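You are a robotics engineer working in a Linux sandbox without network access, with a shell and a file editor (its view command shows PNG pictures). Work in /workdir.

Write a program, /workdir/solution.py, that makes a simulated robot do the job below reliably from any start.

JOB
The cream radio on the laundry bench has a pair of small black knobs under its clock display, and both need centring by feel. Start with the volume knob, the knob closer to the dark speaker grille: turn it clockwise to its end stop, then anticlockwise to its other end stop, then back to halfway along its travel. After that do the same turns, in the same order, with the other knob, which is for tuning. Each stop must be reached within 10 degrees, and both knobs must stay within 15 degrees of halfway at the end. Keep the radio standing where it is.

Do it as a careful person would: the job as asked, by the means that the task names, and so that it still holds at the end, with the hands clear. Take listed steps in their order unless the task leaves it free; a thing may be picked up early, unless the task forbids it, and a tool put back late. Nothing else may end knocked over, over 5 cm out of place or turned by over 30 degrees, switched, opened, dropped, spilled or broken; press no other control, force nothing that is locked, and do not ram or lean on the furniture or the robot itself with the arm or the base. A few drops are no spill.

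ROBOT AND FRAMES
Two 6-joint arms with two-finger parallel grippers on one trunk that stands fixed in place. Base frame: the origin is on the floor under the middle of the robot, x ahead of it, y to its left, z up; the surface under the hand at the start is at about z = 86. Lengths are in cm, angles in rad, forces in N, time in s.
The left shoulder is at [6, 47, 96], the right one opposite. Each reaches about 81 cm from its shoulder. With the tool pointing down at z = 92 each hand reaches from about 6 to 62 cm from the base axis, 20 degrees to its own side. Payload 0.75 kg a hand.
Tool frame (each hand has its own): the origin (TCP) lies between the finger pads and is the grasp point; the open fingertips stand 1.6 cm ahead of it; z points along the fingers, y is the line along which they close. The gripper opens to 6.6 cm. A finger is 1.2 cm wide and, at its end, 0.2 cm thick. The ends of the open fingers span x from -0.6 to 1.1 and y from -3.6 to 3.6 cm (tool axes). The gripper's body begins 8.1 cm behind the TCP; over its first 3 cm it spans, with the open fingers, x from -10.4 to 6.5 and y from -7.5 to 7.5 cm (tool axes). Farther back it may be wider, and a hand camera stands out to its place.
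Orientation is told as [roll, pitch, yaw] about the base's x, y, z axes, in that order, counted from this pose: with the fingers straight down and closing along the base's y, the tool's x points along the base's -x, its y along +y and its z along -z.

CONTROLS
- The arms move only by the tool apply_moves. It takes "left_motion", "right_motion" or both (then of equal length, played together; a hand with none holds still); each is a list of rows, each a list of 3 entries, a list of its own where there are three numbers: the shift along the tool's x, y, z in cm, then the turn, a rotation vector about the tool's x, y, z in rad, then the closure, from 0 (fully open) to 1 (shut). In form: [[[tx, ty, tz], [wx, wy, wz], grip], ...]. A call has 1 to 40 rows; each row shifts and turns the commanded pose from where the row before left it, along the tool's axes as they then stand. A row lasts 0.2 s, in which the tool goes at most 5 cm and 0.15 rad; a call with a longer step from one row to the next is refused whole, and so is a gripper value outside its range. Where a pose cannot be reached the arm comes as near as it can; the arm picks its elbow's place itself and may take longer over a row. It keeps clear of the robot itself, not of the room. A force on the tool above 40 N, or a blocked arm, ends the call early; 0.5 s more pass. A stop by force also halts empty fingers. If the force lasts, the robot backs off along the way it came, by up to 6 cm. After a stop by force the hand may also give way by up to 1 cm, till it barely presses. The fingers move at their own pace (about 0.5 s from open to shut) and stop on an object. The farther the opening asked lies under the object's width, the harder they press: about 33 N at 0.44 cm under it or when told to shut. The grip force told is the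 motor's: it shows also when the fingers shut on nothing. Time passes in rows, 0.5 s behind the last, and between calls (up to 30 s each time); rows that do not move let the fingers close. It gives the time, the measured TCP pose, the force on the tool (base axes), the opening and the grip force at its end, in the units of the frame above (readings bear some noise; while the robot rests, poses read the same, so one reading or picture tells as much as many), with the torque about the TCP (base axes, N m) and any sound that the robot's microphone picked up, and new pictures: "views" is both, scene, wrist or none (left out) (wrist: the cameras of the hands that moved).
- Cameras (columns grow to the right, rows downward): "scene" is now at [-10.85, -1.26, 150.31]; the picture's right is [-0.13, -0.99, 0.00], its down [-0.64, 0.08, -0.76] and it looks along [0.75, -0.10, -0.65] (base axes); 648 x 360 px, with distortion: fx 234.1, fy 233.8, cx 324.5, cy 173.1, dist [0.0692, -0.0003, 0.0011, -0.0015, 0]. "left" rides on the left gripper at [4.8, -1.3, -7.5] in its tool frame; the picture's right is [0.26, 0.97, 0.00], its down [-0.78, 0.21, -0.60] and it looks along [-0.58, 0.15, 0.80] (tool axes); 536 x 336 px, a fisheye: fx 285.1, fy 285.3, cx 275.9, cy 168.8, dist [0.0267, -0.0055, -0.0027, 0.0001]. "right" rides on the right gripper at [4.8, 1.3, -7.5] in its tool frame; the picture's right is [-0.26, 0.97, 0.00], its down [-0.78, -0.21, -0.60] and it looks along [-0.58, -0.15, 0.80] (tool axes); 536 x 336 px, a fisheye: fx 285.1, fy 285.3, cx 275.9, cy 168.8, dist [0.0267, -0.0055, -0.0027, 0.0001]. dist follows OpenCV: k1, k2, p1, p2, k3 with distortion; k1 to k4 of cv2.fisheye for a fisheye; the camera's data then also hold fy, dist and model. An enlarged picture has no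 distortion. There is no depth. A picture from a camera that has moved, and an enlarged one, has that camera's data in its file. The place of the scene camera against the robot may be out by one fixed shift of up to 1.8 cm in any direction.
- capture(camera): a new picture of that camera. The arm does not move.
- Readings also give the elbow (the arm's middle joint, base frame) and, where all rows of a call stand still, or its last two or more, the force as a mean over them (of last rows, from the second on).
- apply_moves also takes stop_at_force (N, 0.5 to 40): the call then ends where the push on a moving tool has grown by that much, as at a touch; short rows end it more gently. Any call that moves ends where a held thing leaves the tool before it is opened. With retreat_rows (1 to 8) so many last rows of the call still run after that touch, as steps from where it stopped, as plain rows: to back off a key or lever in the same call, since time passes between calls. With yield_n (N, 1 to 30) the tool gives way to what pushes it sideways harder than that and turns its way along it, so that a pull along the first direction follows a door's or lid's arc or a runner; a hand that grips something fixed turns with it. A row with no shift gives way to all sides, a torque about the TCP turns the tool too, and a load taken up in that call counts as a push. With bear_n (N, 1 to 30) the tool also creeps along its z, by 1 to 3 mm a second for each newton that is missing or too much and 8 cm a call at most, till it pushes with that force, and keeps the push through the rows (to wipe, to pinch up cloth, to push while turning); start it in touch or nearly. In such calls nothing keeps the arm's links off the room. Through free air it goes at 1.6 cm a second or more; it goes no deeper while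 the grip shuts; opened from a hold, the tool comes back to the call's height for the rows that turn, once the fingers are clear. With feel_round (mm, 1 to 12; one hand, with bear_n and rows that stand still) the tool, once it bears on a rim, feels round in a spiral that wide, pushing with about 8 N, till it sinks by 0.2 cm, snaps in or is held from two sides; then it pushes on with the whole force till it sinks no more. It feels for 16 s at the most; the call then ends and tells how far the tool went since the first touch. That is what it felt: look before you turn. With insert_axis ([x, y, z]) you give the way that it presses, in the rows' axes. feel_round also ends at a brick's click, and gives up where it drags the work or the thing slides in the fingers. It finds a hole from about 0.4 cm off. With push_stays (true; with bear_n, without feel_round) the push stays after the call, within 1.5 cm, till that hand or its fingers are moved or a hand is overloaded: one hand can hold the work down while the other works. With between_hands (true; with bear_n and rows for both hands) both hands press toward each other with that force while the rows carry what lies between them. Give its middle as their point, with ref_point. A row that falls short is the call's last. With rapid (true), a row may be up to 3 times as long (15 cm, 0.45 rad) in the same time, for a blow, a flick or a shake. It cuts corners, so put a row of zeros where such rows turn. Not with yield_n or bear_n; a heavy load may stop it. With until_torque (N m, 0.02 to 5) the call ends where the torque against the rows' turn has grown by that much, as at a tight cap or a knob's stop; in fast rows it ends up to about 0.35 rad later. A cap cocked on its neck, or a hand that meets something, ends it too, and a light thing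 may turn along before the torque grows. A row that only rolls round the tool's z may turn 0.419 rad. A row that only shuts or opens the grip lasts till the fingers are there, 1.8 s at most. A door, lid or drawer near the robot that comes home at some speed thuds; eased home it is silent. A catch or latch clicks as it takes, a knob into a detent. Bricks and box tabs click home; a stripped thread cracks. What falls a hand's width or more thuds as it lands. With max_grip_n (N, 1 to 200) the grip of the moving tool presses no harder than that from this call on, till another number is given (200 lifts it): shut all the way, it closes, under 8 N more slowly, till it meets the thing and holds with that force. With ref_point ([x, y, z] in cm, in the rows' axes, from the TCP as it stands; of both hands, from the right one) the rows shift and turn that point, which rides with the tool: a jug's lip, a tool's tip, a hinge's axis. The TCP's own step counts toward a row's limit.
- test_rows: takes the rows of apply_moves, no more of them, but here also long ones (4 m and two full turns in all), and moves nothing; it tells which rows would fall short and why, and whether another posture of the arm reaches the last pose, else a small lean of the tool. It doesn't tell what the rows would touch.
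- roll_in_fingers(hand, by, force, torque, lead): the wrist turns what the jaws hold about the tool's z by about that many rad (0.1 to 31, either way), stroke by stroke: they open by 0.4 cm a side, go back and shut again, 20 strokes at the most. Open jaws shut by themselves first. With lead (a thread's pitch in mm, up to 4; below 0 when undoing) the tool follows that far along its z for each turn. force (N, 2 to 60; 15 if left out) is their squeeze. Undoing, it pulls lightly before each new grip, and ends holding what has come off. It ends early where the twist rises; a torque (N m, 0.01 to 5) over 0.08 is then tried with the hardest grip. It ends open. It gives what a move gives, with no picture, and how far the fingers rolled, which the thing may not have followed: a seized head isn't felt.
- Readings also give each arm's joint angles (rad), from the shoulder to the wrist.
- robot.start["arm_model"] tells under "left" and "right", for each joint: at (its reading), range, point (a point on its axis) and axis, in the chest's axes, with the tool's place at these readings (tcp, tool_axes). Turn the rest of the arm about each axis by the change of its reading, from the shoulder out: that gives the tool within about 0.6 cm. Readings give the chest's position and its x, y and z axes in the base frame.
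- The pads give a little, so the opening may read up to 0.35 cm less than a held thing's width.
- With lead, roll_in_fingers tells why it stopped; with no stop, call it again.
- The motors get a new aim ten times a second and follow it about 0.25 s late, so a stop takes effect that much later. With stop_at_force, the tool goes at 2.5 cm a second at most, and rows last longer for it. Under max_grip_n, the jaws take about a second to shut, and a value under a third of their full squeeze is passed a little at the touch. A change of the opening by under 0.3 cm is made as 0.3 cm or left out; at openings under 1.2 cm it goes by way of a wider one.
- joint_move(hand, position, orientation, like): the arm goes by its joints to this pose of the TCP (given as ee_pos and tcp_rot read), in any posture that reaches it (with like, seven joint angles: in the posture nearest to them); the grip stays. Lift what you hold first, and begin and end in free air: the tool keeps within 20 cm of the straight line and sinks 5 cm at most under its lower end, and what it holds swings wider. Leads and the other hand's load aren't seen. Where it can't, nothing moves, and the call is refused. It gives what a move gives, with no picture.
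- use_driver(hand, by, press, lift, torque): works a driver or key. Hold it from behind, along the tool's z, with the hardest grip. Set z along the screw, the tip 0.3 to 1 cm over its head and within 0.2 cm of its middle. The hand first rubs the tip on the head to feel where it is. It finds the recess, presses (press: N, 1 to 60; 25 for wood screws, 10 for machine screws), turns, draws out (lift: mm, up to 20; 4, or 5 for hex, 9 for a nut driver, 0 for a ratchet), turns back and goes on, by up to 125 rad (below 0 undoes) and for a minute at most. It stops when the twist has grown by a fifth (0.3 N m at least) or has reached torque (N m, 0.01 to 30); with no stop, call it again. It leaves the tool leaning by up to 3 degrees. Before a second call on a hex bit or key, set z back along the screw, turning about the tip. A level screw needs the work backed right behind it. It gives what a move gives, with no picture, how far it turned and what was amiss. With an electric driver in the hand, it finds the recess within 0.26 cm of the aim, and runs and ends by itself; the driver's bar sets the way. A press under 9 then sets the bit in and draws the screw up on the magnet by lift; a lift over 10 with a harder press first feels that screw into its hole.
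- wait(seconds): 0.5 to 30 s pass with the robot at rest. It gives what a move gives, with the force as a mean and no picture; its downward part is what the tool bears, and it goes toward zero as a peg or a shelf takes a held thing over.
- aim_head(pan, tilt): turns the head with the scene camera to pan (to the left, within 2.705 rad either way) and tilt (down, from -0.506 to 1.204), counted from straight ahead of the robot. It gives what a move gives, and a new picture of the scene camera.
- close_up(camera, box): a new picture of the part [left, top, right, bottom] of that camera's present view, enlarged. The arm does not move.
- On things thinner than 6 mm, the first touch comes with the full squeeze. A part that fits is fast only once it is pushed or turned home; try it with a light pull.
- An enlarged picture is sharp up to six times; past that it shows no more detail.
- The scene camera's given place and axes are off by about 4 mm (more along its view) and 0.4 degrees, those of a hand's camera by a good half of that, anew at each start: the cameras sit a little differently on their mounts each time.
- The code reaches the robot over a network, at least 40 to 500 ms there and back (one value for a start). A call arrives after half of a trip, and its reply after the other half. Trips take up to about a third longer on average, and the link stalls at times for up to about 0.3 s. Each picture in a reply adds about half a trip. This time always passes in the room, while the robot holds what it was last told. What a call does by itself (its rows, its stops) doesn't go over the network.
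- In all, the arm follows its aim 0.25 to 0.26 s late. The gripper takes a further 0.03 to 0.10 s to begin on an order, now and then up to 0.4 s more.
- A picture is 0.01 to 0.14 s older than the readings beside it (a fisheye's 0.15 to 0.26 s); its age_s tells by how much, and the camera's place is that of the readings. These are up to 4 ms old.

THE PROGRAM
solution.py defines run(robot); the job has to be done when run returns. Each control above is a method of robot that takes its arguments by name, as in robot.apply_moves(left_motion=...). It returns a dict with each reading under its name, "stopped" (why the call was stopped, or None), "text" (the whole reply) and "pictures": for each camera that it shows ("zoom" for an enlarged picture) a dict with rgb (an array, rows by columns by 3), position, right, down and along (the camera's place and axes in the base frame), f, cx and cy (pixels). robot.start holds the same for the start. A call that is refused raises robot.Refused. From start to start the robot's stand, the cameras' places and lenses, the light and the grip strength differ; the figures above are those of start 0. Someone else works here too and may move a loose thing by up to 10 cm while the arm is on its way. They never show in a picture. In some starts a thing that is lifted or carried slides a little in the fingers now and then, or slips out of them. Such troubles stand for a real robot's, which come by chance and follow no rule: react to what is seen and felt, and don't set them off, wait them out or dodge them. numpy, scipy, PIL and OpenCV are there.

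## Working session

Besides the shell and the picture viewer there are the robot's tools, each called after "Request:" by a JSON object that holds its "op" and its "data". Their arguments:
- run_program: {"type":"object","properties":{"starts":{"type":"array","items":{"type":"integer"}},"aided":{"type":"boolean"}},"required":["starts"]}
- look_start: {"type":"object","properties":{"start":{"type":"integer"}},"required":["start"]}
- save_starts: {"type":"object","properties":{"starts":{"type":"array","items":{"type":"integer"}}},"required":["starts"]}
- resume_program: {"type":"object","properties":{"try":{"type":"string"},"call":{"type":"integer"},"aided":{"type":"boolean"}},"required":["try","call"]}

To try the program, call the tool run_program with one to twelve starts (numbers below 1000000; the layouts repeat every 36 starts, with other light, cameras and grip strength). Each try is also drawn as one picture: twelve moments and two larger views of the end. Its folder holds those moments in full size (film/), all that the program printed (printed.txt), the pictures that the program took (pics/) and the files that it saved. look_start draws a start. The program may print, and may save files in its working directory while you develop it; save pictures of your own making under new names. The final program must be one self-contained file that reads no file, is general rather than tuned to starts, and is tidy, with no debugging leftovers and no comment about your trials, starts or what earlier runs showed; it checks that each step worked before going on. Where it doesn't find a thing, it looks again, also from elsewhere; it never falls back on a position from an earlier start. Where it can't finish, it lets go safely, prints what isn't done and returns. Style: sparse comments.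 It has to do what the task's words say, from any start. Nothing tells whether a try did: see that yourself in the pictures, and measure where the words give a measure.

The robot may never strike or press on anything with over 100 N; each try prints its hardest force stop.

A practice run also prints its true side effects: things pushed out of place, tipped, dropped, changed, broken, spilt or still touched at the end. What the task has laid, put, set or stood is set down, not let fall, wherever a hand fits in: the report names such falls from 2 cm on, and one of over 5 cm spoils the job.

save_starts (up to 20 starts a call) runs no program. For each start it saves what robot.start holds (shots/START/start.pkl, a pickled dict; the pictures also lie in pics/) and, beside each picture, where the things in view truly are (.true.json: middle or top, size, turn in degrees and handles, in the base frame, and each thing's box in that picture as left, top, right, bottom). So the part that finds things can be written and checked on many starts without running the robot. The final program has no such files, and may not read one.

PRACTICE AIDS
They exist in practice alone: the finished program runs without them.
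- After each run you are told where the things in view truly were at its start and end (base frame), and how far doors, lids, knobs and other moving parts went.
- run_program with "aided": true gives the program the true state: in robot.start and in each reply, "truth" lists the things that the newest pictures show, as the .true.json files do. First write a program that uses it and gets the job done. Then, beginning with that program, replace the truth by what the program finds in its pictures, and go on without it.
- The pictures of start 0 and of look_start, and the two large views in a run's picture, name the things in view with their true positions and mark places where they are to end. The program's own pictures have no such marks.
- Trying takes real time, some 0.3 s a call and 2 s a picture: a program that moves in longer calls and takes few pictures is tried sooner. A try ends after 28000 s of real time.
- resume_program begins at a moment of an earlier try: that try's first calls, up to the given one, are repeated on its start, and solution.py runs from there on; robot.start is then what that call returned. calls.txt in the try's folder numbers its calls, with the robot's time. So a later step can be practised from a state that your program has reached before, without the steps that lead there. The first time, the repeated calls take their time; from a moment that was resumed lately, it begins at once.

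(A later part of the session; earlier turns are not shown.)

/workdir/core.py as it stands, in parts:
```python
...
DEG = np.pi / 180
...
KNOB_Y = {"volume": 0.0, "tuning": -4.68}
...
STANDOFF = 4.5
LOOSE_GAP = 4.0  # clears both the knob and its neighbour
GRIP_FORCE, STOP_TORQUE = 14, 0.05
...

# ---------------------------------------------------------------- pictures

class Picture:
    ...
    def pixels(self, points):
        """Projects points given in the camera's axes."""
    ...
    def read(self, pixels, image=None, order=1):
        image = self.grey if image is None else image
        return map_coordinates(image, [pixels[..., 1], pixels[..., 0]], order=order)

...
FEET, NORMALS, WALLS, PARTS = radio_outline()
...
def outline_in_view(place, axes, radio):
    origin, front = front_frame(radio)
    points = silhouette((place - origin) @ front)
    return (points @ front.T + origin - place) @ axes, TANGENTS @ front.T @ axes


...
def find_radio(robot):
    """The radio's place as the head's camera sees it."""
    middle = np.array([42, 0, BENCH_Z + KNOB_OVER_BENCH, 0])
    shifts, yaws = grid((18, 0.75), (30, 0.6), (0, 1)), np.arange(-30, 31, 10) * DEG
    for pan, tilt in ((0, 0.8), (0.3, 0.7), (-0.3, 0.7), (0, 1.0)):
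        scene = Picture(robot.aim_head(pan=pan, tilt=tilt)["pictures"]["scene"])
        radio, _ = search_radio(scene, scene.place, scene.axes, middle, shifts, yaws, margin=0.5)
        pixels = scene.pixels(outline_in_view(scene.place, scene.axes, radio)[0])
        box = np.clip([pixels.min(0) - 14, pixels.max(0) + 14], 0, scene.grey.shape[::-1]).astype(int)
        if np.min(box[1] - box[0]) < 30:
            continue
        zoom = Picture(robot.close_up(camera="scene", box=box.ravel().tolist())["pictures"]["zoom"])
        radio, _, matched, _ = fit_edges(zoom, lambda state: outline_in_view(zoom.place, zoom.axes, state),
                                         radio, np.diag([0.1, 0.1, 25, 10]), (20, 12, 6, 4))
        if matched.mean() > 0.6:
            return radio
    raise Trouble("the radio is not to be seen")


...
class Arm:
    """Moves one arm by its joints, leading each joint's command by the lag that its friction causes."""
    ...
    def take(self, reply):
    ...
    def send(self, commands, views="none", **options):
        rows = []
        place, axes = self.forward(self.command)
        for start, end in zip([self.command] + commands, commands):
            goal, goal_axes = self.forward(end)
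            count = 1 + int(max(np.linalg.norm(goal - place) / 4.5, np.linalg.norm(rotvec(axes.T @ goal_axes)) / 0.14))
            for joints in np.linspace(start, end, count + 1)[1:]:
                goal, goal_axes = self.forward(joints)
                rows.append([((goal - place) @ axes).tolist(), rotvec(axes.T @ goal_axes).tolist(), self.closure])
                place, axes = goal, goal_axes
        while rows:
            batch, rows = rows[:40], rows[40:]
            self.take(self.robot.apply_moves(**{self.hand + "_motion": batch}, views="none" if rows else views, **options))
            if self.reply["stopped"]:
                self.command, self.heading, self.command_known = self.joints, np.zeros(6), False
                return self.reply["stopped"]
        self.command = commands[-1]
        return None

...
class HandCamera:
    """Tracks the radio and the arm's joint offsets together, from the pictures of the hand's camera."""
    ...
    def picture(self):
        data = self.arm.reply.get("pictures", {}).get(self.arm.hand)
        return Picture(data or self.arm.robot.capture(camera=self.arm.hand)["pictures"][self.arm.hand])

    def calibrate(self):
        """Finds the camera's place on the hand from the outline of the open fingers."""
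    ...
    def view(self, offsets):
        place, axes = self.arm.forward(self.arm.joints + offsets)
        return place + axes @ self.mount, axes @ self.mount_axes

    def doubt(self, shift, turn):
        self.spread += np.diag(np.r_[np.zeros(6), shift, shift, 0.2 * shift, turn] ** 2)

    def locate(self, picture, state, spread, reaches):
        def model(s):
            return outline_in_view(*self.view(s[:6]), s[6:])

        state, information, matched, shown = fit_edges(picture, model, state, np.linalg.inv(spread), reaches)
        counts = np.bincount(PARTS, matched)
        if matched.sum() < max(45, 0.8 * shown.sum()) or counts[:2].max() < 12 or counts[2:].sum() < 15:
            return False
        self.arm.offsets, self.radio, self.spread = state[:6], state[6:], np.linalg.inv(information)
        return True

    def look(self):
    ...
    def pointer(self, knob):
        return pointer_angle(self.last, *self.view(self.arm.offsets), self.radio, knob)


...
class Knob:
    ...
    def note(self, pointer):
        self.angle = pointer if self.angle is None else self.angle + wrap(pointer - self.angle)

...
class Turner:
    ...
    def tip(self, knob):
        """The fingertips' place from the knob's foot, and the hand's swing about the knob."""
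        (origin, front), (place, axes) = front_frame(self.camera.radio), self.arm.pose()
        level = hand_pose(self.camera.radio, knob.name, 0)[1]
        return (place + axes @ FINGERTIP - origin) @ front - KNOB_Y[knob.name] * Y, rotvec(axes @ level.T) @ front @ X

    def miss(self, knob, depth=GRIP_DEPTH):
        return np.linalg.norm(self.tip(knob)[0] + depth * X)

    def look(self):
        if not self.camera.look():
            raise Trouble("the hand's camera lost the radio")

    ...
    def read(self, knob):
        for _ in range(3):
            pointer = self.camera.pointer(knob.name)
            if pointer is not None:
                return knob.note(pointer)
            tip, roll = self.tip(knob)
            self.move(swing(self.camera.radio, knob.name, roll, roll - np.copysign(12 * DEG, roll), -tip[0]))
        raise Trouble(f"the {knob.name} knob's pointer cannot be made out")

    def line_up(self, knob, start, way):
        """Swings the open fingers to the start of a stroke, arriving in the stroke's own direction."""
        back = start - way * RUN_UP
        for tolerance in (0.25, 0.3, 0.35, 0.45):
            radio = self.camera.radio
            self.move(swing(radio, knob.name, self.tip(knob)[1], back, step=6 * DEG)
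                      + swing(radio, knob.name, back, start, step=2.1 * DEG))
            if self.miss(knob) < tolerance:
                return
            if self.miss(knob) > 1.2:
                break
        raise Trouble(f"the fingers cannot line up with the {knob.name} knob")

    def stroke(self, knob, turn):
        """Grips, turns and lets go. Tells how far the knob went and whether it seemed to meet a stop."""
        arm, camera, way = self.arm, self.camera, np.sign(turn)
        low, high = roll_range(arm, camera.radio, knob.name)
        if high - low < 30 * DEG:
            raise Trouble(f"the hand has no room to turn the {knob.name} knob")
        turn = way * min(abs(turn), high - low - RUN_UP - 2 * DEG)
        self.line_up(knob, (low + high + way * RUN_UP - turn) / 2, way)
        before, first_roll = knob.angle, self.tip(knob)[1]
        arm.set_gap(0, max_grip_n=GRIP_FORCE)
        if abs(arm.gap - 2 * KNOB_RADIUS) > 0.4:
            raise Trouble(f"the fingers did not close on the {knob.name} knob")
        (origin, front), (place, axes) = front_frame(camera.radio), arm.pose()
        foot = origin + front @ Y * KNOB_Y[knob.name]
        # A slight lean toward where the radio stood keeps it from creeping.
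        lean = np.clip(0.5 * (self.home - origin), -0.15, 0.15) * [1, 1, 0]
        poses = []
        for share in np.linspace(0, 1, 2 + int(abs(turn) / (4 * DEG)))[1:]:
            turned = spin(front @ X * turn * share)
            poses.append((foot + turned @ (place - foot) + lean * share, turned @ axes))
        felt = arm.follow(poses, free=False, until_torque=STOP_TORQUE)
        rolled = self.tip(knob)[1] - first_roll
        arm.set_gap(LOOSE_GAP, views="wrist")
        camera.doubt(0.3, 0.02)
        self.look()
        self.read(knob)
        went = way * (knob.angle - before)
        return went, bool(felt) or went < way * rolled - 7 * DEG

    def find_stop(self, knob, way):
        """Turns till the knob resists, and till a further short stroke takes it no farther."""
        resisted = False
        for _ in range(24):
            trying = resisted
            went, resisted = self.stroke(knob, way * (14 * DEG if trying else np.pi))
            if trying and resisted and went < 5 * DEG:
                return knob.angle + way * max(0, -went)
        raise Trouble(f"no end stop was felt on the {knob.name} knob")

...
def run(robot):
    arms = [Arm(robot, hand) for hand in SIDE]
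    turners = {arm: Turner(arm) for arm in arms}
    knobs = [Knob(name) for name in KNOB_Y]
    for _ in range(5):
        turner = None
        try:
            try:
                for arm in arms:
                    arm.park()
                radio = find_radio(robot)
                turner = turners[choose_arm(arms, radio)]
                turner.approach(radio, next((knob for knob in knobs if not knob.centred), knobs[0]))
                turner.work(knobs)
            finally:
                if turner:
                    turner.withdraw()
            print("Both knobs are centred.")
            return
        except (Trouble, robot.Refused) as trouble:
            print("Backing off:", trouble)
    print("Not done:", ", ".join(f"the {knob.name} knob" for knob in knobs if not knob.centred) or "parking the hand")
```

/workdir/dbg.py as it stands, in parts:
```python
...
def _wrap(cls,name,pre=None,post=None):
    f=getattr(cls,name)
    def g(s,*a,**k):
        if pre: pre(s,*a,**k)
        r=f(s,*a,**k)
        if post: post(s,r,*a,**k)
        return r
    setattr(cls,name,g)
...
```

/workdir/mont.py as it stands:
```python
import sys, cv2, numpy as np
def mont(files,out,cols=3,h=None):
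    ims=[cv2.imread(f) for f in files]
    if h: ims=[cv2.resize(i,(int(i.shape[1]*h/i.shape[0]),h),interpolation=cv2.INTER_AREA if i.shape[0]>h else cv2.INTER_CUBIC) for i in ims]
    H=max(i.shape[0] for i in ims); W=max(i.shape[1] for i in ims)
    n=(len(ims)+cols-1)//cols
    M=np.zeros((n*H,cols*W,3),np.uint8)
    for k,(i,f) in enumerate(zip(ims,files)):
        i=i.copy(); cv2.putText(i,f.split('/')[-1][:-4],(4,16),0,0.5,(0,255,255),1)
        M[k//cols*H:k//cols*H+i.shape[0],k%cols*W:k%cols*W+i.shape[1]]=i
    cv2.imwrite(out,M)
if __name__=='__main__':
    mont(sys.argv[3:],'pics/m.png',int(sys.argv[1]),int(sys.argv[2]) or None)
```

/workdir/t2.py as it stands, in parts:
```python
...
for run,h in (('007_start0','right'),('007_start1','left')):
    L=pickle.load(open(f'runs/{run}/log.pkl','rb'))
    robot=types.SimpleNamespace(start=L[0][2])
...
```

```bash
cd /workdir && cat runs/008_start1/printed.txt | cut -c1-200 | head -110
```

```text
approach left [42.17  6.03 91.08  0.43]
calibrate True [ 4.56 -1.22 -7.49]
locate failed
look  #7 t16 tip [-11.44   2.27   1.5 ] roll 0.1 radio [39.43  2.82 91.53 -4.4 ] ptr 19.9 true 20.0 90.0 [40.8, 5.3, 91.6] gap 6.61 0.1 Tx 0.02 e [-3 -5  3 -1  8 -3] 
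look  #8 t19 tip [-4.63 -0.55  0.01] roll -0.2 radio [39.57  4.56 91.46 -0.69] ptr 18.7 true 20.0 90.0 [40.8, 5.3, 91.6] gap 6.61 0.0 Tx 0.15 e [ 3 -7  4  0  9 -2] 
look  #10 t23 tip [-4.51 -0.15 -0.35] roll -28.3 radio [39.55  4.59 91.34 -0.71] ptr 19.0 true 20.0 90.0 [40.8, 5.3, 91.6] gap 4.0 0.1 Tx 0.06 e [ 2 26 -9  3  7 -9] 
look  #11 t27 tip [-4.45 -0.17  0.01] roll 28.5 radio [39.54  4.62 91.29 -0.55] ptr 18.9 true 20.0 90.0 [40.8, 5.3, 91.6] gap 4.0 0.1 Tx -0.18 e [-4 -7  0  1 -2 -4] 
look  #12 t30 tip [-4.46 -0.07 -0.25] roll 0.5 radio [39.54  4.65 91.34 -0.55] ptr 18.3 true 20.0 90.0 [40.8, 5.3, 91.6] gap 4.0 0.1 Tx 0.15 e [  2  31 -16   6  11 -16] 
offsets [ 0.01  0.28 -0.23  2.22  2.33  1.31] lag [ -3.86  -6.84 -11.87  -0.63   0.09 -12.01] [ 2.06 27.33  2.02  4.52  9.3  -3.05]
look  #13 t32 tip [-4.4   0.05 -0.08] roll -0.3 radio [39.5   4.67 91.28 -0.55] ptr 18.5 true 20.0 90.0 [40.8, 5.3, 91.6] gap 4.0 0.1 Tx 0.16 e [  2  31 -10  -1  12   1] 
check volume False [] 18.5
look  #14 t34 tip [-2.44  0.04 -0.01] roll -0.3 radio [39.51  4.66 91.26 -0.58] ptr 18.4 true 20.0 90.0 [40.8, 5.3, 91.6] gap 4.0 0.0 Tx 0.06 e [ 2 -9  7  1  5  4] 
look  #15 t36 tip [-0.69 -0.06 -0.  ] roll -0.3 radio [39.52  4.7  91.25 -0.56] ptr 18.4 true 20.0 90.0 [40.8, 5.3, 91.6] gap 4.0 0.1 Tx 0.09 e [  2 -10   7   2   3   5] 
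--- stroke volume 180
look  #16 t40 tip [-0.66 -0.04  0.02] roll -23.0 radio [39.5   4.71 91.25 -0.5 ] ptr 18.6 true 20.0 90.0 [40.8, 5.3, 91.6] gap 4.0 0.0 Tx -0.1 e [ -4 -11   6   2  -6  -1] 
grip  #17 t42 tip [-0.63 -0.05 -0.05] roll -22.7 radio [39.5   4.71 91.25 -0.5 ] ptr None true 20.1 90.0 [40.8, 5.2, 91.6] gap 2.69 13.2 Tx -0.08 e [-3 -7  4  1 -1 -3] 
turn  #18 t48 tip [-0.61  0.03 -0.04] roll 31.6 radio [39.5   4.71 91.25 -0.5 ] ptr None true 74.2 90.0 [40.8, 5.2, 91.6] gap 2.69 13.2 Tx -0.24 e [-4 -8  3  1  3 -3] 
look  #19 t50 tip [-0.63 -0.03 -0.1 ] roll 31.6 radio [39.51  4.72 91.28 -0.19] ptr 73.7 true 74.2 90.0 [40.8, 5.2, 91.6] gap 4.0 0.1 Tx 0.16 e [-3 -6  1  1  4 -3] 
    went 55.3 False
--- stroke volume 180
look  #20 t54 tip [-0.59  0.05 -0.03] roll -22.8 radio [39.5   4.73 91.33 -0.21] ptr 75.1 true 74.2 89.3 [40.8, 5.2, 91.6] gap 4.0 0.0 Tx -0.05 e [ -6 -10   5   3  -6  -6] 
grip  #21 t56 tip [-0.59  0.    0.  ] roll -22.6 radio [39.5   4.73 91.33 -0.21] ptr None true 74.2 89.4 [40.8, 5.2, 91.6] gap 2.69 12.9 Tx -0.02 e [ -4  -8   2   7  -2 -11] 
turn  #22 t62 tip [-0.59  0.02 -0.01] roll 31.5 radio [39.5   4.73 91.33 -0.21] ptr None true 128.5 89.6 [40.8, 5.2, 91.6] gap 2.69 12.9 Tx -0.18 e [-5 -9  5  3 -1 -3] 
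look  #23 t63 tip [-0.61 -0.01  0.01] roll 31.9 radio [39.51  4.75 91.33 -0.27] ptr 129.5 true 128.5 89.5 [40.8, 5.2, 91.6] gap 3.92 0.1 Tx 0.03 e [ -5  -5  -3   6   6 -11] 
    went 55.8 False
--- stroke volume 180
look  #24 t67 tip [-0.58  0.   -0.06] roll -23.0 radio [39.51  4.74 91.32 -0.31] ptr 130.6 true 128.5 90.6 [40.8, 5.2, 91.6] gap 3.98 0.0 Tx -0.08 e [ -8 -10   7  -3  -9  -1] 
grip  #25 t69 tip [-0.63 -0.01 -0.05] roll -22.8 radio [39.51  4.74 91.32 -0.31] ptr None true 128.3 90.5 [40.8, 5.2, 91.6] gap 2.69 13.3 Tx -0.09 e [-4 -7  4  0 -1 -4] 
turn  #26 t75 tip [-0.67  0.04 -0.04] roll 31.4 radio [39.51  4.74 91.32 -0.31] ptr None true 182.3 90.3 [40.8, 5.2, 91.6] gap 2.69 13.2 Tx -0.19 e [-5 -9  7 -2 -3 -1] 
look  #27 t76 tip [-0.66 -0.03 -0.15] roll 31.5 radio [39.49  4.77 91.34 -0.21] ptr 181.2 true 179.5 90.3 [40.8, 5.2, 91.6] gap 3.98 0.0 Tx -0.11 e [-5 -5  3  0 -2 -3] 
    went 51.8 False
--- stroke volume 180
look  #28 t80 tip [-0.63  0.    0.04] roll -23.1 radio [39.46  4.77 91.36 -0.18] ptr 181.5 true 179.5 90.3 [40.8, 5.2, 91.6] gap 3.98 0.1 Tx -0.07 e [-6 -9  6 -2 -7  0] 
grip  #29 t82 tip [-0.59 -0.01  0.06] roll -22.7 radio [39.46  4.77 91.36 -0.18] ptr None true 180.0 90.3 [40.8, 5.2, 91.6] gap 2.69 12.1 Tx -0.12 e [ -5  -5  -2  10   1 -14] 
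turn  #30 t86 tip [-0.6  -0.01  0.04] roll 31.6 radio [39.46  4.77 91.36 -0.18] ptr None true 234.3 90.2 [40.8, 5.2, 91.6] gap 2.69 12.8 Tx -0.14 e [-6 -7  1  5  2 -8] 
look  #31 t87 tip [-0.63 -0.03  0.01] roll 31.6 radio [39.5   4.78 91.38  0.1 ] ptr 235.4 true 234.4 89.9 [40.9, 5.2, 91.6] gap 3.92 0.1 Tx -0.1 e [-6 -5 -1  3  4 -4] 
    went 54.1 False
--- stroke volume 180
look  #32 t92 tip [-0.59  0.03  0.02] roll -23.1 radio [39.52  4.75 91.45 -0.01] ptr 234.3 true 234.4 90.6 [40.9, 5.2, 91.6] gap 3.98 0.2 Tx -0.1 e [ -9  -9   2   3 -10  -6] 
grip  #33 t93 tip [-0.63  0.05 -0.05] roll -22.8 radio [39.52  4.75 91.45 -0.01] ptr None true 234.2 90.6 [40.9, 5.2, 91.6] gap 2.66 13.8 Tx -0.04 e [-5 -4  0  2  1 -4] 
turn  #34 t98 tip [-0.7   0.08 -0.08] roll 31.1 radio [39.52  4.75 91.45 -0.01] ptr None true 270.0 90.4 [40.8, 5.2, 91.6] gap 2.69 13.9 Tx -0.31 e [-6 -5  2  1 -2  4] 
look  #35 t99 tip [-0.65 -0.   -0.08] roll 31.5 radio [39.48  4.82 91.45  0.03] ptr 270.2 true 270.0 90.4 [40.8, 5.2, 91.6] gap 3.98 0.1 Tx 0.08 e [-6 -5  1  2 -2 -5] 
    went 34.8 True
--- stroke volume 14
look  #36 t103 tip [-0.64 -0.   -0.06] roll -2.7 radio [39.48  4.81 91.46 -0.02] ptr 269.2 true 270.0 90.7 [40.8, 5.2, 91.6] gap 3.98 0.0 Tx -0.15 e [-7 -5  1  3 -6 -9] 
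grip  #37 t105 tip [-0.64 -0.03 -0.05] roll -2.8 radio [39.48  4.81 91.46 -0.02] ptr None true 269.9 90.6 [40.8, 5.2, 91.6] gap 2.69 13.2 Tx 0.01 e [-7 -6  1  2 -7 -8] 
turn  #38 t106 tip [-0.65 -0.02 -0.01] roll -1.5 radio [39.48  4.81 91.46 -0.02] ptr None true 268.2 90.6 [40.8, 5.2, 91.6] gap 2.69 13.2 Tx 0.28 e [0 0 0 0 0 0] stopped in row 3 (left hand): the torq
look  #39 t107 tip [-0.67 -0.14 -0.12] roll -1.8 radio [39.47  4.8  91.48 -0.17] ptr 268.9 true 270.0 90.5 [40.8, 5.2, 91.6] gap 3.98 0.1 Tx 0.16 e [ 0  0  2 -5 -8  8] 
    went -1.3 True
--- stroke volume -180
look  #40 t110 tip [-0.68 -0.01 -0.01] roll 22.4 radio [39.49  4.8  91.48 -0.07] ptr 269.5 true 270.0 90.5 [40.8, 5.2, 91.6] gap 3.98 0.1 Tx 0.13 e [  2  29 -11   4   5  -4] 
grip  #41 t112 tip [-0.67 -0.    0.  ] roll 22.3 radio [39.49  4.8  91.48 -0.07] ptr None true 269.9 90.5 [40.8, 5.2, 91.6] gap 2.69 12.8 Tx 0.22 e [  2  29 -10   4   4  -3] 
turn  #42 t116 tip [-0.7   0.03  0.03] roll -31.4 radio [39.49  4.8  91.48 -0.07] ptr None true 216.2 90.4 [40.8, 5.2, 91.6] gap 2.69 12.7 Tx 0.04 e [  3  26  -9  10   6 -13] 
look  #43 t117 tip [-0.69  0.01  0.11] roll -31.9 radio [39.49  4.8  91.47 -0.15] ptr 216.2 true 216.1 90.4 [40.8, 5.2, 91.6] gap 3.98 0.0 Tx 0.01 e [ 2 24 -8  7  5 -3] 
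    went 52.8 False
--- stroke volume -180
look  #44 t121 tip [-0.63 -0.06  0.04] roll 23.2 radio [39.45  4.76 91.47 -0.29] ptr 217.4 true 216.1 90.4 [40.8, 5.2, 91.6] gap 3.98 0.1 Tx 0.26 e [  3  30 -13   2   6 -10] 
grip  #45 t123 tip [-0.63  0.05 -0.05] roll 23.2 radio [39.45  4.76 91.47 -0.29] ptr None true 215.5 90.3 [40.8, 5.2, 91.6] gap 2.66 13.4 Tx 0.22 e [  2  29 -10   3   6  -5] 
turn  #46 t127 tip [-0.63  0.07 -0.04] roll -31.1 radio [39.45  4.76 91.47 -0.29] ptr None true 161.3 90.3 [40.8, 5.2, 91.6] gap 2.66 12.5 Tx 0.02 e [ 2 24 -8  7  3 -6] 
locate failed
locate failed
Backing off: the hand's camera lost the radio
approach left [42.13  6.02 91.07  0.41]
calibrate True [ 4.59 -1.22 -7.55]
locate failed
look  #58 t152 tip [-11.39   0.72   1.68] roll 0.3 radio [39.4   4.8  91.41 -0.67] ptr 162.0 true 161.3 90.2 [40.8, 5.3, 91.6] gap 6.55 0.1 Tx -0.11 e [ -2 -10   7  -1   1   2] 
look  #59 t154 tip [-4.66 -0.27 -0.03] roll -0.5 radio [39.41  4.81 91.41 -0.56] ptr 162.8 true 161.3 90.2 [40.8, 5.3, 91.6] gap 6.55 0.0 Tx 0.06 e [  3 -10   6   0   9   8] 
look  #61 t159 tip [-4.64 -0.04  0.04] roll -28.8 radio [39.39  4.78 91.41 -0.6 ] ptr 162.7 true 161.3 90.2 [40.8, 5.3, 91.6] gap 4.0 0.1 Tx 0.03 e [ 3 22 -5 -1  4  1] 
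look  #62 t164 tip [-4.51 -0.08  0.06] roll 28.8 radio [39.41  4.67 91.37 -0.48] ptr 163.0 true 161.3 90.2 [40.8, 5.3, 91.6] gap 4.0 0.0 Tx -0.14 e [ -3 -10   7  -3  -4   3] 
look  #63 t166 tip [-4.5  -0.08 -0.11] roll 0.3 radio [39.39  4.75 91.38 -0.44] ptr 162.4 true 161.3 90.2 [40.8, 5.3, 91.6] gap 4.0 0.1 Tx 0.04 e [ 3 25 -9  2  6 -2] 
offsets [ 0.02  0.2  -0.13  2.28  2.47  1.25] lag [ -3.31 -10.75  -7.58  -0.27  -4.25  -0.49] [ 2.66 24.03  7.82  1.02  5.78  3.48]
look  #64 t168 tip [-4.48 -0.05 -0.04] roll -0.2 radio [39.39  4.73 91.37 -0.45] ptr 163.7 true 161.3 90.2 [40.8, 5.3, 91.6] gap 4.0 0.0 Tx 0.01 e [ 3 27 -8 -3  5  5] 
check volume False [270.2] 163.7
look  #65 t170 tip [-2.45 -0.12 -0.02] roll -0.3 radio [39.39  4.74 91.36 -0.45] ptr 163.2 true 161.3 90.2 [40.8, 5.3, 91.6] gap 4.0 0.1 Tx 0.07 e [ 5 -8  5  0  7  9] 
look  #66 t172 tip [-0.65 -0.06 -0.  ] roll -0.4 radio [39.38  4.76 91.36 -0.46] ptr 163.2 true 161.3 90.2 [40.8, 5.3, 91.6] gap 4.0 0.0 Tx 0.04 e [  4 -10   7  -1   5  13] 
--- stroke volume -180
look  #67 t176 tip [-0.66  0.09 -0.32] roll 23.6 radio [39.39  4.76 91.36 -0.44] ptr 163.0 true 161.3 90.2 [40.8, 5.3, 91.6] gap 4.0 0.1 Tx 0.2 e [ 4 31 -7 -1  8  0] 
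look  #68 t178 tip [-0.64 -0.   -0.08] roll 23.2 radio [39.4   4.76 91.36 -0.41] ptr 163.3 true 161.3 90.2 [40.8, 5.3, 91.6] gap 4.0 0.0 Tx 0.18 e [  3  30 -10   3   6  -6] 
grip  #69 t180 tip [-0.63  0.02 -0.06] roll 23.0 radio [39.4   4.76 91.36 -0.41] ptr None true 161.3 90.2 [40.8, 5.2, 91.6] gap 2.69 13.0 Tx 0.19 e [ 3 28 -7  2  4 -1] 
turn  #70 t184 tip [-0.7   0.02 -0.05] roll -30.9 radio [39.4   4.76 91.36 -0.41] ptr None true 107.4 90.2 [40.7, 5.3, 91.6] gap 2.69 13.0 Tx -0.01 e [ 4 27 -8  6  7 -8] 
locate failed
locate failed
Backing off: the hand's camera lost the radio
approach left [42.07  6.04 91.08  0.24]
calibrate True [ 4.57 -1.22 -7.51]
locate failed
look  #82 t208 tip [-11.24   0.95   1.79] roll -0.1 radio [39.4   4.71 91.32 -0.96] ptr 108.6 true 107.3 90.2 [40.7, 5.3, 91.6] gap 6.58 0.0 Tx -0.16 e [-2 -8  6 -1  1  2] 
look  #83 t211 tip [-4.56 -0.13 -0.01] roll -0.0 radio [39.38  4.74 91.34 -0.86] ptr 108.2 true 107.3 90.2 [40.7, 5.3, 91.6] gap 6.58 0.0 Tx 0.07 e [  5 -10   7   2  10   6] 
look  #85 t216 tip [-4.51 -0.14 -0.02] roll -28.8 radio [39.37  4.75 91.33 -0.83] ptr 108.7 true 107.3 90.2 [40.7, 5.3, 91.6] gap 3.89 0.1 Tx 0.03 e [ 3 25 -9  2  2 -4] 
look  #86 t220 tip [-4.5  -0.1   0.04] roll 28.7 radio [39.37  4.76 91.33 -0.66] ptr 107.7 true 107.3 90.2 [40.7, 5.3, 91.6] gap 3.89 0.0 Tx -0.17 e [ -2 -12   9  -4  -6   6] 
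look  #87 t223 tip [-4.5   0.05 -0.09] roll 0.1 radio [39.38  4.76 91.32 -0.66] ptr 108.1 true 107.3 90.2 [40.7, 5.3, 91.6] gap 3.89 0.0 Tx 0.17 e [ 3 27 -8  2  5 -2] 
offsets [ 0.02  0.2  -0.15  2.31  2.43  1.36] lag [ -2.15 -11.27  -7.85  -2.49  -5.33  -2.32] [ 3.38 25.83  9.07  2.16  4.79  5.64]
look  #88 t224 tip [-4.51  0.08 -0.08] roll 0.1 radio [39.39  4.75 91.33 -0.67] ptr 108.4 true 107.3 90.2 [40.7, 5.3, 91.6] gap 3.89 0.1 Tx 0.09 e [ 3 27 -7  2  5 -2] 
check volume False [270.2] 108.4
look  #89 t227 tip [-2.34 -0.11  0.05] roll -0.3 radio [39.38  4.76 91.32 -0.69] ptr 108.5 true 107.3 90.2 [40.7, 5.3, 91.6] gap 3.89 0.1 Tx 0.07 e [  2 -12   8   0   0   8] 
look  #90 t229 tip [-0.67 -0.04 -0.02] roll -0.0 radio [39.37  4.77 91.32 -0.7 ] ptr 108.7 true 107.3 90.2 [40.7, 5.3, 91.6] gap 3.89 0.2 Tx 0.07 e [ 5 -8  7 -2  7 13] 
--- stroke volume -180
look  #91 t232 tip [-0.57  0.06 -0.24] roll 23.1 radio [39.36  4.78 91.32 -0.71] ptr 108.2 true 107.3 90.2 [40.7, 5.3, 91.6] gap 3.89 0.1 Tx 0.11 e [ 2 31 -9  0  5  2] 
look  #92 t235 tip [-0.62 -0.01  0.01] roll 23.1 radio [39.36  4.8  91.3  -0.68] ptr 108.0 true 107.3 90.2 [40.7, 5.3, 91.6] gap 3.89 0.1 Tx 0.15 e [ 2 29 -9  1  5 -2] 
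grip  #93 t236 tip [-0.62  0.02  0.02] roll 23.1 radio [39.36  4.8  91.3  -0.68] ptr None true 107.3 90.2 [40.7, 5.3, 91.6] gap 2.69 13.5 Tx 0.25 e [ 3 29 -8 -1  5  2] 
turn  #94 t240 tip [-0.7  -0.05 -0.05] roll -31.0 radio [39.36  4.8  91.3  -0.68] ptr None true 53.0 90.1 [40.7, 5.3, 91.6] gap 2.69 13.1 Tx 0.05 e [ 2 26 -7  4 -4 -2] 
look  #95 t241 tip [-0.64  0.01  0.21] roll -31.3 radio [39.33  4.81 91.33 -0.68] ptr 53.6 true 53.0 90.1 [40.7, 5.3, 91.6] gap 3.98 0.1 Tx 0.04 e [ 1 19 -5  2 -4 -3] 
    went 55.1 False
--- stroke volume -180
look  #96 t246 tip [-0.62 -0.04  0.08] roll 23.0 radio [39.34  4.82 91.35 -0.7 ] ptr 52.1 true 53.0 90.1 [40.7, 5.3, 91.6] gap 3.98 0.1 Tx 0.23 e [ 1 25 -7 -1  0 -6] 
grip  #97 t248 tip [-0.67  0.04 -0.03] roll 22.9 radio [39.34  4.82 91.35 -0.7 ] ptr None true 52.9 90.1 [40.7, 5.3, 91.6] gap 2.69 13.2 Tx 0.23 e [ 2 24 -3  1 -1  0] 
turn  #98 t251 tip [-0.7   0.02 -0.08] roll -31.2 radio [39.34  4.82 91.35 -0.7 ] ptr None true -0.0 90.1 [40.7, 5.3, 91.6] gap 2.66 12.8 Tx 0.12 e [ 2 25 -4 -3  1  1] 
look  #99 t253 tip [-0.7   0.02  0.03] roll -31.3 radio [39.33  4.83 91.33 -0.64] ptr 358.0 true 0.0 90.1 [40.7, 5.3, 91.6] gap 3.95 0.0 Tx 0.0 e [ 2 23 -4  0  1  0] 
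    went 55.7 False
--- stroke volume -180
```

```bash
cd /workdir && cat > t4.py <<'EOF'
"""replay a log through the program, drawing failed (or chosen) fits"""
import pickle,types,sys,time
exec(open('core.py').read())
np.set_printoptions(precision=2,suppress=True,linewidth=200)
def draw(cam,picture,state,matched,shown,name):
    im=cv2.resize(picture.data['rgb'][:,:,::-1].copy(),None,fx=2,fy=2,interpolation=cv2.INTER_CUBIC)
    fr=cv2.resize(picture.free,None,fx=2,fy=2,interpolation=cv2.INTER_NEAREST)
    im[fr<.5]=im[fr<.5]*0.7+np.array([60,0,0])*.8
    px=picture.pixels(outline_in_view(*cam.view(state[:6]),state[6:])[0])
    for p,m,s in zip(px,matched,shown):
        cv2.circle(im,(int(p[0]*2+1),int(p[1]*2+1)),2,(0,255,0) if m else (0,0,255) if s else (200,200,0),-1)
    cv2.imwrite(name,im)
def replay(run,hand,want=()):
    L=pickle.load(open(f'runs/{run}/log.pkl','rb'))
    robot=types.SimpleNamespace(start=L[0][2]); a=Arm(robot,hand); cam=HandCamera(a); out=[]
    info={}
    global fit_edges
    fe=fit_edges
    def fit(*x):
        r=fe(*x); info['r']=r; return r
    fit_edges=fit
    for i,(n,k,r) in enumerate(L):
        if n=='close_up':
            sc=Picture(L[i-1][2]['pictures']['scene']); z=Picture(r['pictures']['zoom'])
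            rob=types.SimpleNamespace(aim_head=lambda **k:L[i-1][2],close_up=lambda **k:r); cam.radio=find_radio(rob); cam.doubt(2,.1)
        if n=='capture':
            a.reply=r; ok=cam.calibrate(); print(i,'cal',ok,cam.mount)
        if n=='apply_moves' and hand+'_motion' in k:
            a.take(r)
            if hand in r.get('pictures',{}):
                if len(k[hand+'_motion'])==1: cam.doubt(.3,.02)
                ok=cam.look(); st,_,m,s=info['r']
                print(i,ok,np.bincount(PARTS,m),np.bincount(PARTS,s),round(m.sum()/s.sum(),2),cam.radio*[1,1,1,57.3],[p and round(p/DEG,1) for p in map(cam.pointer,KNOB_Y)]) if (not ok or m.sum()/s.sum()<.86 or i in want) else 0
                if not ok or i in want: draw(cam,cam.last,st,m,s,f'pics/f_{run}_{i}.png'); out.append(f'pics/f_{run}_{i}.png')
    fit_edges=fe
    return out
if __name__=='__main__':
    print(' '.join(replay(sys.argv[1],sys.argv[2],[int(x) for x in sys.argv[3:]])))
EOF
python3 t4.py 008_start0 right & python3 t4.py 008_start1 left > pics/o1.txt; wait; cat pics/o1.txt; python3 t4.py 008_start2 right
```

```text
6 cal True [ 4.8   1.51 -7.36]
94 False [16. 29. 15. 10.] [33. 37. 15. 10.] 0.74 [40.52 -4.68 91.39  1.77] [np.float64(143.8), np.float64(141.9)]
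104 cal True [ 4.81  1.51 -7.37]
118 True [21. 34. 15. 10.] [35. 40. 15. 10.] 0.8 [40.48 -4.69 91.49  1.61] [np.float64(139.7), np.float64(179.0)]
122 True [19. 37. 25. 10.] [31. 40. 25. 10.] 0.86 [40.48 -4.7  91.48  1.68] [np.float64(139.7), np.float64(192.9)]
135 True [20. 33. 26.  9.] [31. 40. 26.  9.] 0.83 [40.33 -4.8  91.44  1.65] [np.float64(139.8), np.float64(269.0)]
136 False [21. 36. 20. 10.] [39. 40. 20. 10.] 0.8 [40.33 -4.8  91.44  1.65] [np.float64(139.5), np.float64(268.6)]
146 cal True [ 4.83  1.51 -7.43]
150 True [24. 34. 15. 14.] [33. 40. 17. 14.] 0.84 [40.31 -4.83 91.44  1.51] [np.float64(138.4), np.float64(269.3)]
157 True [18. 37. 20. 10.] [34. 40. 20. 10.] 0.82 [40.35 -4.8  91.42  1.34] [np.float64(140.0), np.float64(269.0)]
161 True [21. 38. 18. 11.] [40. 40. 18. 10.] 0.81 [40.31 -4.8  91.45  1.35] [np.float64(139.5), np.float64(221.0)]
169 True [21. 38. 20. 10.] [34. 40. 20. 10.] 0.86 [40.32 -4.88 91.42  1.4 ] [np.float64(139.7), np.float64(165.5)]
173 False [21. 36. 20. 10.] [40. 40. 20. 10.] 0.79 [40.33 -4.87 91.44  1.31] [np.float64(139.5), np.float64(117.7)]
183 cal True [ 4.8   1.51 -7.36]
194 False [20. 36. 20. 10.] [39. 40. 20. 10.] 0.79 [40.39 -4.76 91.47  1.62] [np.float64(141.0), np.float64(118.1)]
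204 cal True [ 4.8   1.51 -7.36]
215 True [21. 38. 20. 10.] [35. 40. 20. 10.] 0.85 [40.38 -4.84 91.44  1.43] [np.float64(141.3), np.float64(118.3)]
219 True [21. 38. 20. 10.] [35. 40. 20. 10.] 0.85 [40.41 -4.82 91.41  1.39] [np.float64(141.2), np.float64(70.7)]
223 True [21. 36. 20. 10.] [35. 40. 20. 10.] 0.83 [40.39 -4.88 91.41  1.46] [np.float64(142.8), np.float64(23.2)]
235 True [24. 33. 15. 11.] [37. 40. 15. 11.] 0.81 [40.38 -4.85 91.41  1.53] [np.float64(142.9), np.float64(50.0)]
239 False [17. 32. 15. 10.] [33. 40. 15. 10.] 0.76 [40.36 -4.86 91.4   1.52] [np.float64(145.2), np.float64(90.9)]
pics/f_008_start0_94.png pics/f_008_start0_136.png pics/f_008_start0_173.png pics/f_008_start0_194.png pics/f_008_start0_239.png
6 cal True [ 4.56 -1.22 -7.49]
43 True [32. 17. 12. 22.] [40. 26. 12. 22.] 0.83 [39.49  4.8  91.47 -0.15] [np.float64(216.2), None]
47 False [27. 16. 12. 21.] [40. 26. 12. 20.] 0.78 [39.45  4.76 91.47 -0.29] [np.float64(167.7), None]
57 cal True [ 4.59 -1.22 -7.55]
71 False [26. 18. 13. 22.] [40. 26. 12. 22.] 0.79 [39.4   4.76 91.36 -0.41] [np.float64(111.2), np.float64(88.5)]
81 cal True [ 4.57 -1.22 -7.51]
95 True [26. 17. 13. 24.] [40. 25. 13. 22.] 0.8 [39.33  4.81 91.33 -0.68] [np.float64(53.6), None]
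103 True [28. 17. 13. 24.] [40. 25. 13. 23.] 0.81 [39.26  4.78 91.32 -0.64] [np.float64(358.2), None]
108 True [30. 19. 18. 28.] [40. 30. 18. 28.] 0.82 [39.25  4.76 91.32 -0.96] [np.float64(358.7), np.float64(91.4)]
150 True [ 0. 24. 43.  4.] [ 0. 37. 43.  4.] 0.85 [39.21  4.82 91.39 -0.47] [None, np.float64(216.4)]
pics/f_008_start1_47.png pics/f_008_start1_71.png
6 cal True [ 4.63  1.38 -7.48]
90 True [17. 35. 12.  9.] [29. 40. 12.  9.] 0.81 [39.26  0.74 91.41  1.67] [np.float64(139.6), np.float64(145.1)]
94 True [13. 38. 11.  9.] [28. 40. 10.  9.] 0.82 [39.25  0.74 91.39  1.86] [np.float64(139.9), np.float64(198.8)]
98 True [16. 37. 11.  9.] [28. 40. 11.  9.] 0.83 [39.21  0.69 91.39  1.69] [np.float64(139.9), np.float64(252.8)]
102 False [11. 30. 12. 10.] [26. 40. 12.  9.] 0.72 [39.21  0.71 91.38  1.66] [np.float64(138.4), np.float64(266.9)]
112 cal True [ 4.63  1.38 -7.48]
127 False [ 8. 31. 11.  9.] [24. 40. 11.  9.] 0.7 [39.17  0.66 91.49  1.73] [np.float64(139.5), np.float64(268.3)]
137 cal True [ 4.63  1.38 -7.48]
151 False [13. 34. 11.  9.] [27. 40. 11.  9.] 0.77 [39.12  0.58 91.44  1.54] [np.float64(140.6), np.float64(269.3)]
161 cal True [ 4.66  1.39 -7.55]
175 True [17. 37. 12.  9.] [28. 40. 11.  9.] 0.85 [38.93  0.5  91.48  2.07] [np.float64(140.2), np.float64(269.2)]
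180 False [21. 33. 19.  9.] [40. 38. 19.  9.] 0.77 [38.9   0.45 91.48  1.81] [np.float64(141.2), np.float64(266.7)]
190 cal True [ 4.63  1.38 -7.48]
201 False [18. 34. 17.  9.] [34. 38. 17.  9.] 0.8 [38.98  0.44 91.49  1.67] [np.float64(139.5), np.float64(267.0)]
pics/f_008_start2_102.png pics/f_008_start2_127.png pics/f_008_start2_151.png pics/f_008_start2_180.png pics/f_008_start2_201.png
```

```bash
cd /workdir && python3 mont.py 2 560 pics/f_008_start0_94.png pics/f_008_start0_173.png pics/f_008_start1_47.png pics/f_008_start2_102.png
```

```text
(no output)
```

View /workdir/pics/m.png

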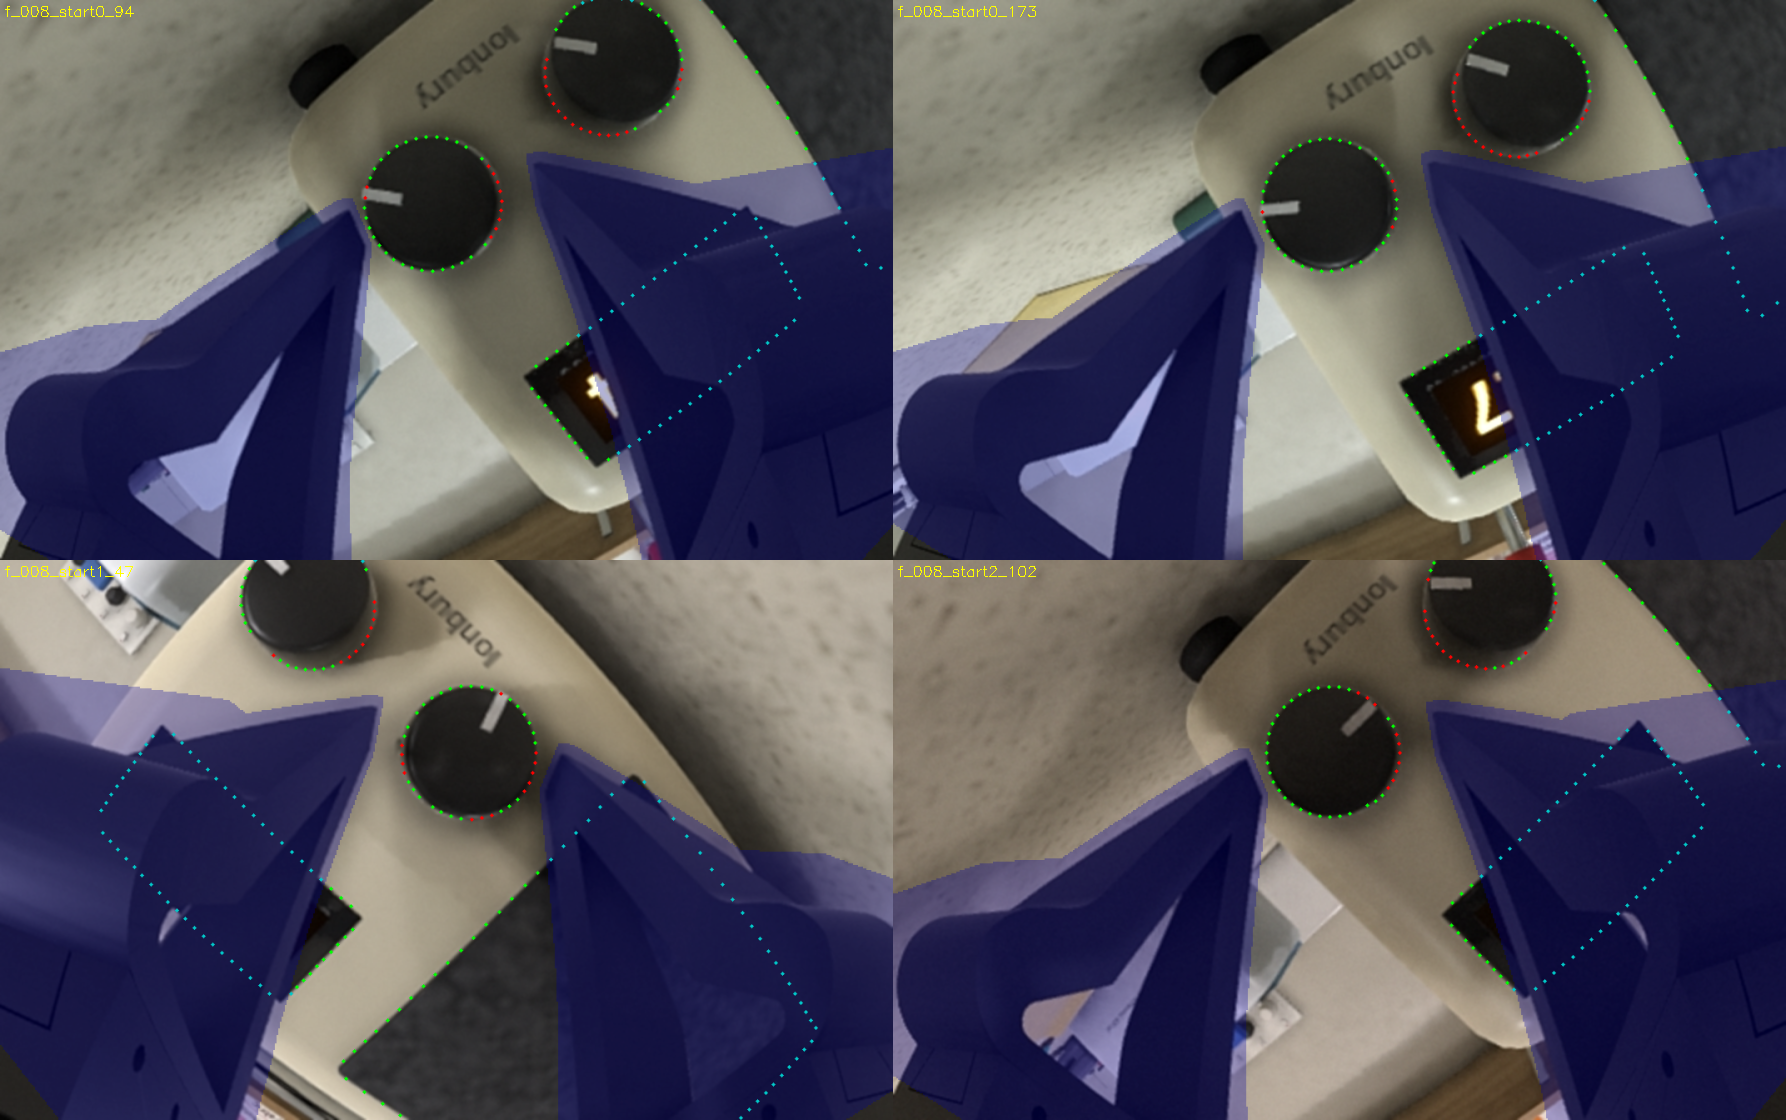

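```bash
cd /workdir && cat > t5.py <<'EOF'
import pickle,sys,numpy as np
from collections import defaultdict
for run in sys.argv[1:]:
    L=pickle.load(open(f'runs/{run}/log.pkl','rb')); T={}; prev=None; out=[]
    for i,(n,k,r) in enumerate(L):
        for t in r.get('truth',[]) or []: T[t['name']]=t
        if 'radio tuning knob' not in T: continue
        cur=np.array([T['radio volume knob']['now'],T['radio tuning knob']['now']])
        rows=k.get('left_motion') or k.get('right_motion') or []
        kind='turn' if 'until_torque' in k else 'grip' if 'max_grip_n' in k else 'open' if len(rows)==1 else 'move'
        if prev is not None:
            d=cur-prev
            if kind in('move','open') and abs(d).max()>0.6: out.append(f'{i}:{kind} {d.round(1).tolist()}')
        prev=cur
    print(run,'; '.join(out))
EOF
python3 t5.py 008_start0 008_start1 008_start2; grep -h "^turn" runs/008_start*/printed.txt | grep stopped | cut -c1-175; grep -h went runs/008_start*/printed.txt | tr -d '\n' | sed 's/ *went//g'
```

```text
008_start0 27:open [-2.3, 0.1]; 35:open [3.1, 0.0]; 61:open [-1.2, 0.0]; 65:open [-2.3, 0.0]; 118:open [0.0, -7.5]; 164:open [0.0, 7.9]; 173:move [1.4, 0.0]; 223:move [1.6, 0.0]; 239:open [0.0, -7.4]
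008_start1 20:move [0.0, -0.7]; 24:move [0.0, 1.1]; 27:open [-2.8, 0.0]; 32:move [0.0, 0.7]; 39:open [1.8, -0.1]; 155:move [-0.7, 0.0]; 159:move [-0.6, 0.0]; 163:move [-1.1, 0.0]; 167:move [-1.9, 0.0]; 171:move [-1.0, 0.0]
008_start2 28:open [-2.9, 0.0]
turn  #34 t89 tip [-0.53 -0.15  0.36] roll 15.6 radio [40.54 -4.57 91.39  0.74] ptr None true 266.9 90.2 [40.8, -4.9, 91.6] gap 2.68 14.1 Tx 0.14 e [0 0 0 0 0 0] stopped in ro
turn  #64 t169 tip [-0.58  0.02  0.02] roll 21.5 radio [40.48 -4.63 91.4   1.01] ptr None true 2.3 89.9 [40.7, -4.9, 91.6] gap 2.68 12.9 Tx -0.13 e [0 0 0 0 0 0] stopped in ro
turn  #129 t320 tip [-0.72 -0.03 -0.08] roll 13.6 radio [40.4  -4.71 91.45  1.53] ptr None true 136.0 269.2 [40.7, -5.0, 91.6] gap 2.66 11.9 Tx 0.17 e [0 0 0 0 0 0] stopped in
turn  #225 t552 tip [-0.69 -0.01 -0.04] roll -14.9 radio [40.39 -4.88 91.41  1.46] ptr None true 139.1 0.1 [40.7, -5.1, 91.6] gap 2.66 12.6 Tx -0.24 e [0 0 0 0 0 0] stopped in
turn  #38 t106 tip [-0.65 -0.02 -0.01] roll -1.5 radio [39.48  4.81 91.46 -0.02] ptr None true 268.2 90.6 [40.8, 5.2, 91.6] gap 2.69 13.2 Tx 0.28 e [0 0 0 0 0 0] stopped in ro
turn  #140 t372 tip [-0.69 -0.02  0.03] roll -4.6 radio [39.21  4.79 91.39 -0.46] ptr None true 135.5 269.5 [40.6, 5.2, 91.6] gap 2.66 12.8 Tx 0.26 e [0 0 0 0 0 0] stopped in 
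 54.9 False 52.9 False 49.8 False 53.7 False 36.2 True 0.3 True 51.8 False 55.2 False 53.2 False 52.5 False 54.9 False 0.1 True 0.8 True 53.5 False 51.7 False 29.9 False 41.0 True 13.9 False 48.2 False 27.5 True 0.5 True 47.4 False 42.7 True 14.6 False 47.5 False 48.1 False 46.8 False 21.8 True -0.1 True 49.0 False 55.3 False 55.8 False 51.8 False 54.1 False 34.8 True -1.3 True 52.8 False 55.1 False 55.7 False -0.2 True -0.4 True 54.1 False 55.8 False 28.9 False 54.1 False 55.0 False 53.3 False 15.4 True 0.5 True 52.7 False 53.5 False 53.6 False 56.0 False 54.7 False 0.0 True 0.2 True 54.7 False 56.0 False 27.1 False 55.4 False 53.6 False 48.7 False 53.5 False 36.6 True 0.3 True 53.9 False 55.6 False 53.2 False 52.8 False 52.5 False -0.2 True -0.1 True 54.6 False 54.1 False 25.7 False 53.5 False 53.8 False 53.9 False 0.1 True -0.5 True
```

```bash
cd /workdir && python3 - <<'EOF'
s=open('core.py').read()
s=s.replace("LOOSE_GAP = 4.0 ","LOOSE_GAP = 3.6 ")
s=s.replace('''        counts = np.bincount(PARTS, matched)
        if matched.sum() < max(45, 0.8 * shown.sum()) or counts[:2].max() < 12 or counts[2:].sum() < 15:
            return False
''','''        # Shadows swallow much of a knob's outline, but little of the display's or the grille's.
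        matched, shown = np.bincount(PARTS, matched), np.bincount(PARTS, shown)
        if matched[:2].max() < 14 or matched[2:].sum() < max(12, 0.75 * shown[2:].sum()):
            return False
''')
s=s.replace('''        before, first_roll = knob.angle, self.tip(knob)[1]
''','''        before, first_roll = knob.angle, self.tip(knob)[1]
''')
s=s.replace('''            if self.miss(knob) < tolerance:
                return
            if self.miss(knob) > 1.2:''','''            pointer = self.camera.pointer(knob.name)
            if pointer is not None:
                knob.note(pointer)
            if self.miss(knob) < tolerance:
                return
            if self.miss(knob) > 1.2:''')
s=s.replace('''        resisted = False
        for _ in range(24):
            trying = resisted
            went, resisted = self.stroke(knob, way * (14 * DEG if trying else np.pi))
            if trying and resisted and went < 5 * DEG:
                return knob.angle + way * max(0, -went)
''','''        resisted, farthest = False, way * knob.angle
        for _ in range(24):
            trying = resisted
            went, resisted = self.stroke(knob, way * (18 * DEG if trying else np.pi))
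            farthest = max(farthest, way * knob.angle)
            if trying and resisted and went < 5 * DEG:
                return way * farthest
''')
s=s.replace("for _ in range(5):\n        turner = None","for _ in range(6):\n        turner = None")
open('core.py','w').write(s)
EOF
cat > exp3.py <<'EOF'
_opts=[(14,.03),(18,.05),(18,.03),(23,.06),(14,.02)]; _n=[0]
def _vary(s,k,t):
    global GRIP_FORCE,STOP_TORQUE
    _n[0]+=1; GRIP_FORCE,STOP_TORQUE=_opts[_n[0]%5]; print('    opt',GRIP_FORCE,STOP_TORQUE)
_wrap(Turner,'stroke',_vary)
EOF
cat core.py dbg.py exp3.py > solution.py; python3 -m py_compile solution.py
```

```text
(no output)
```

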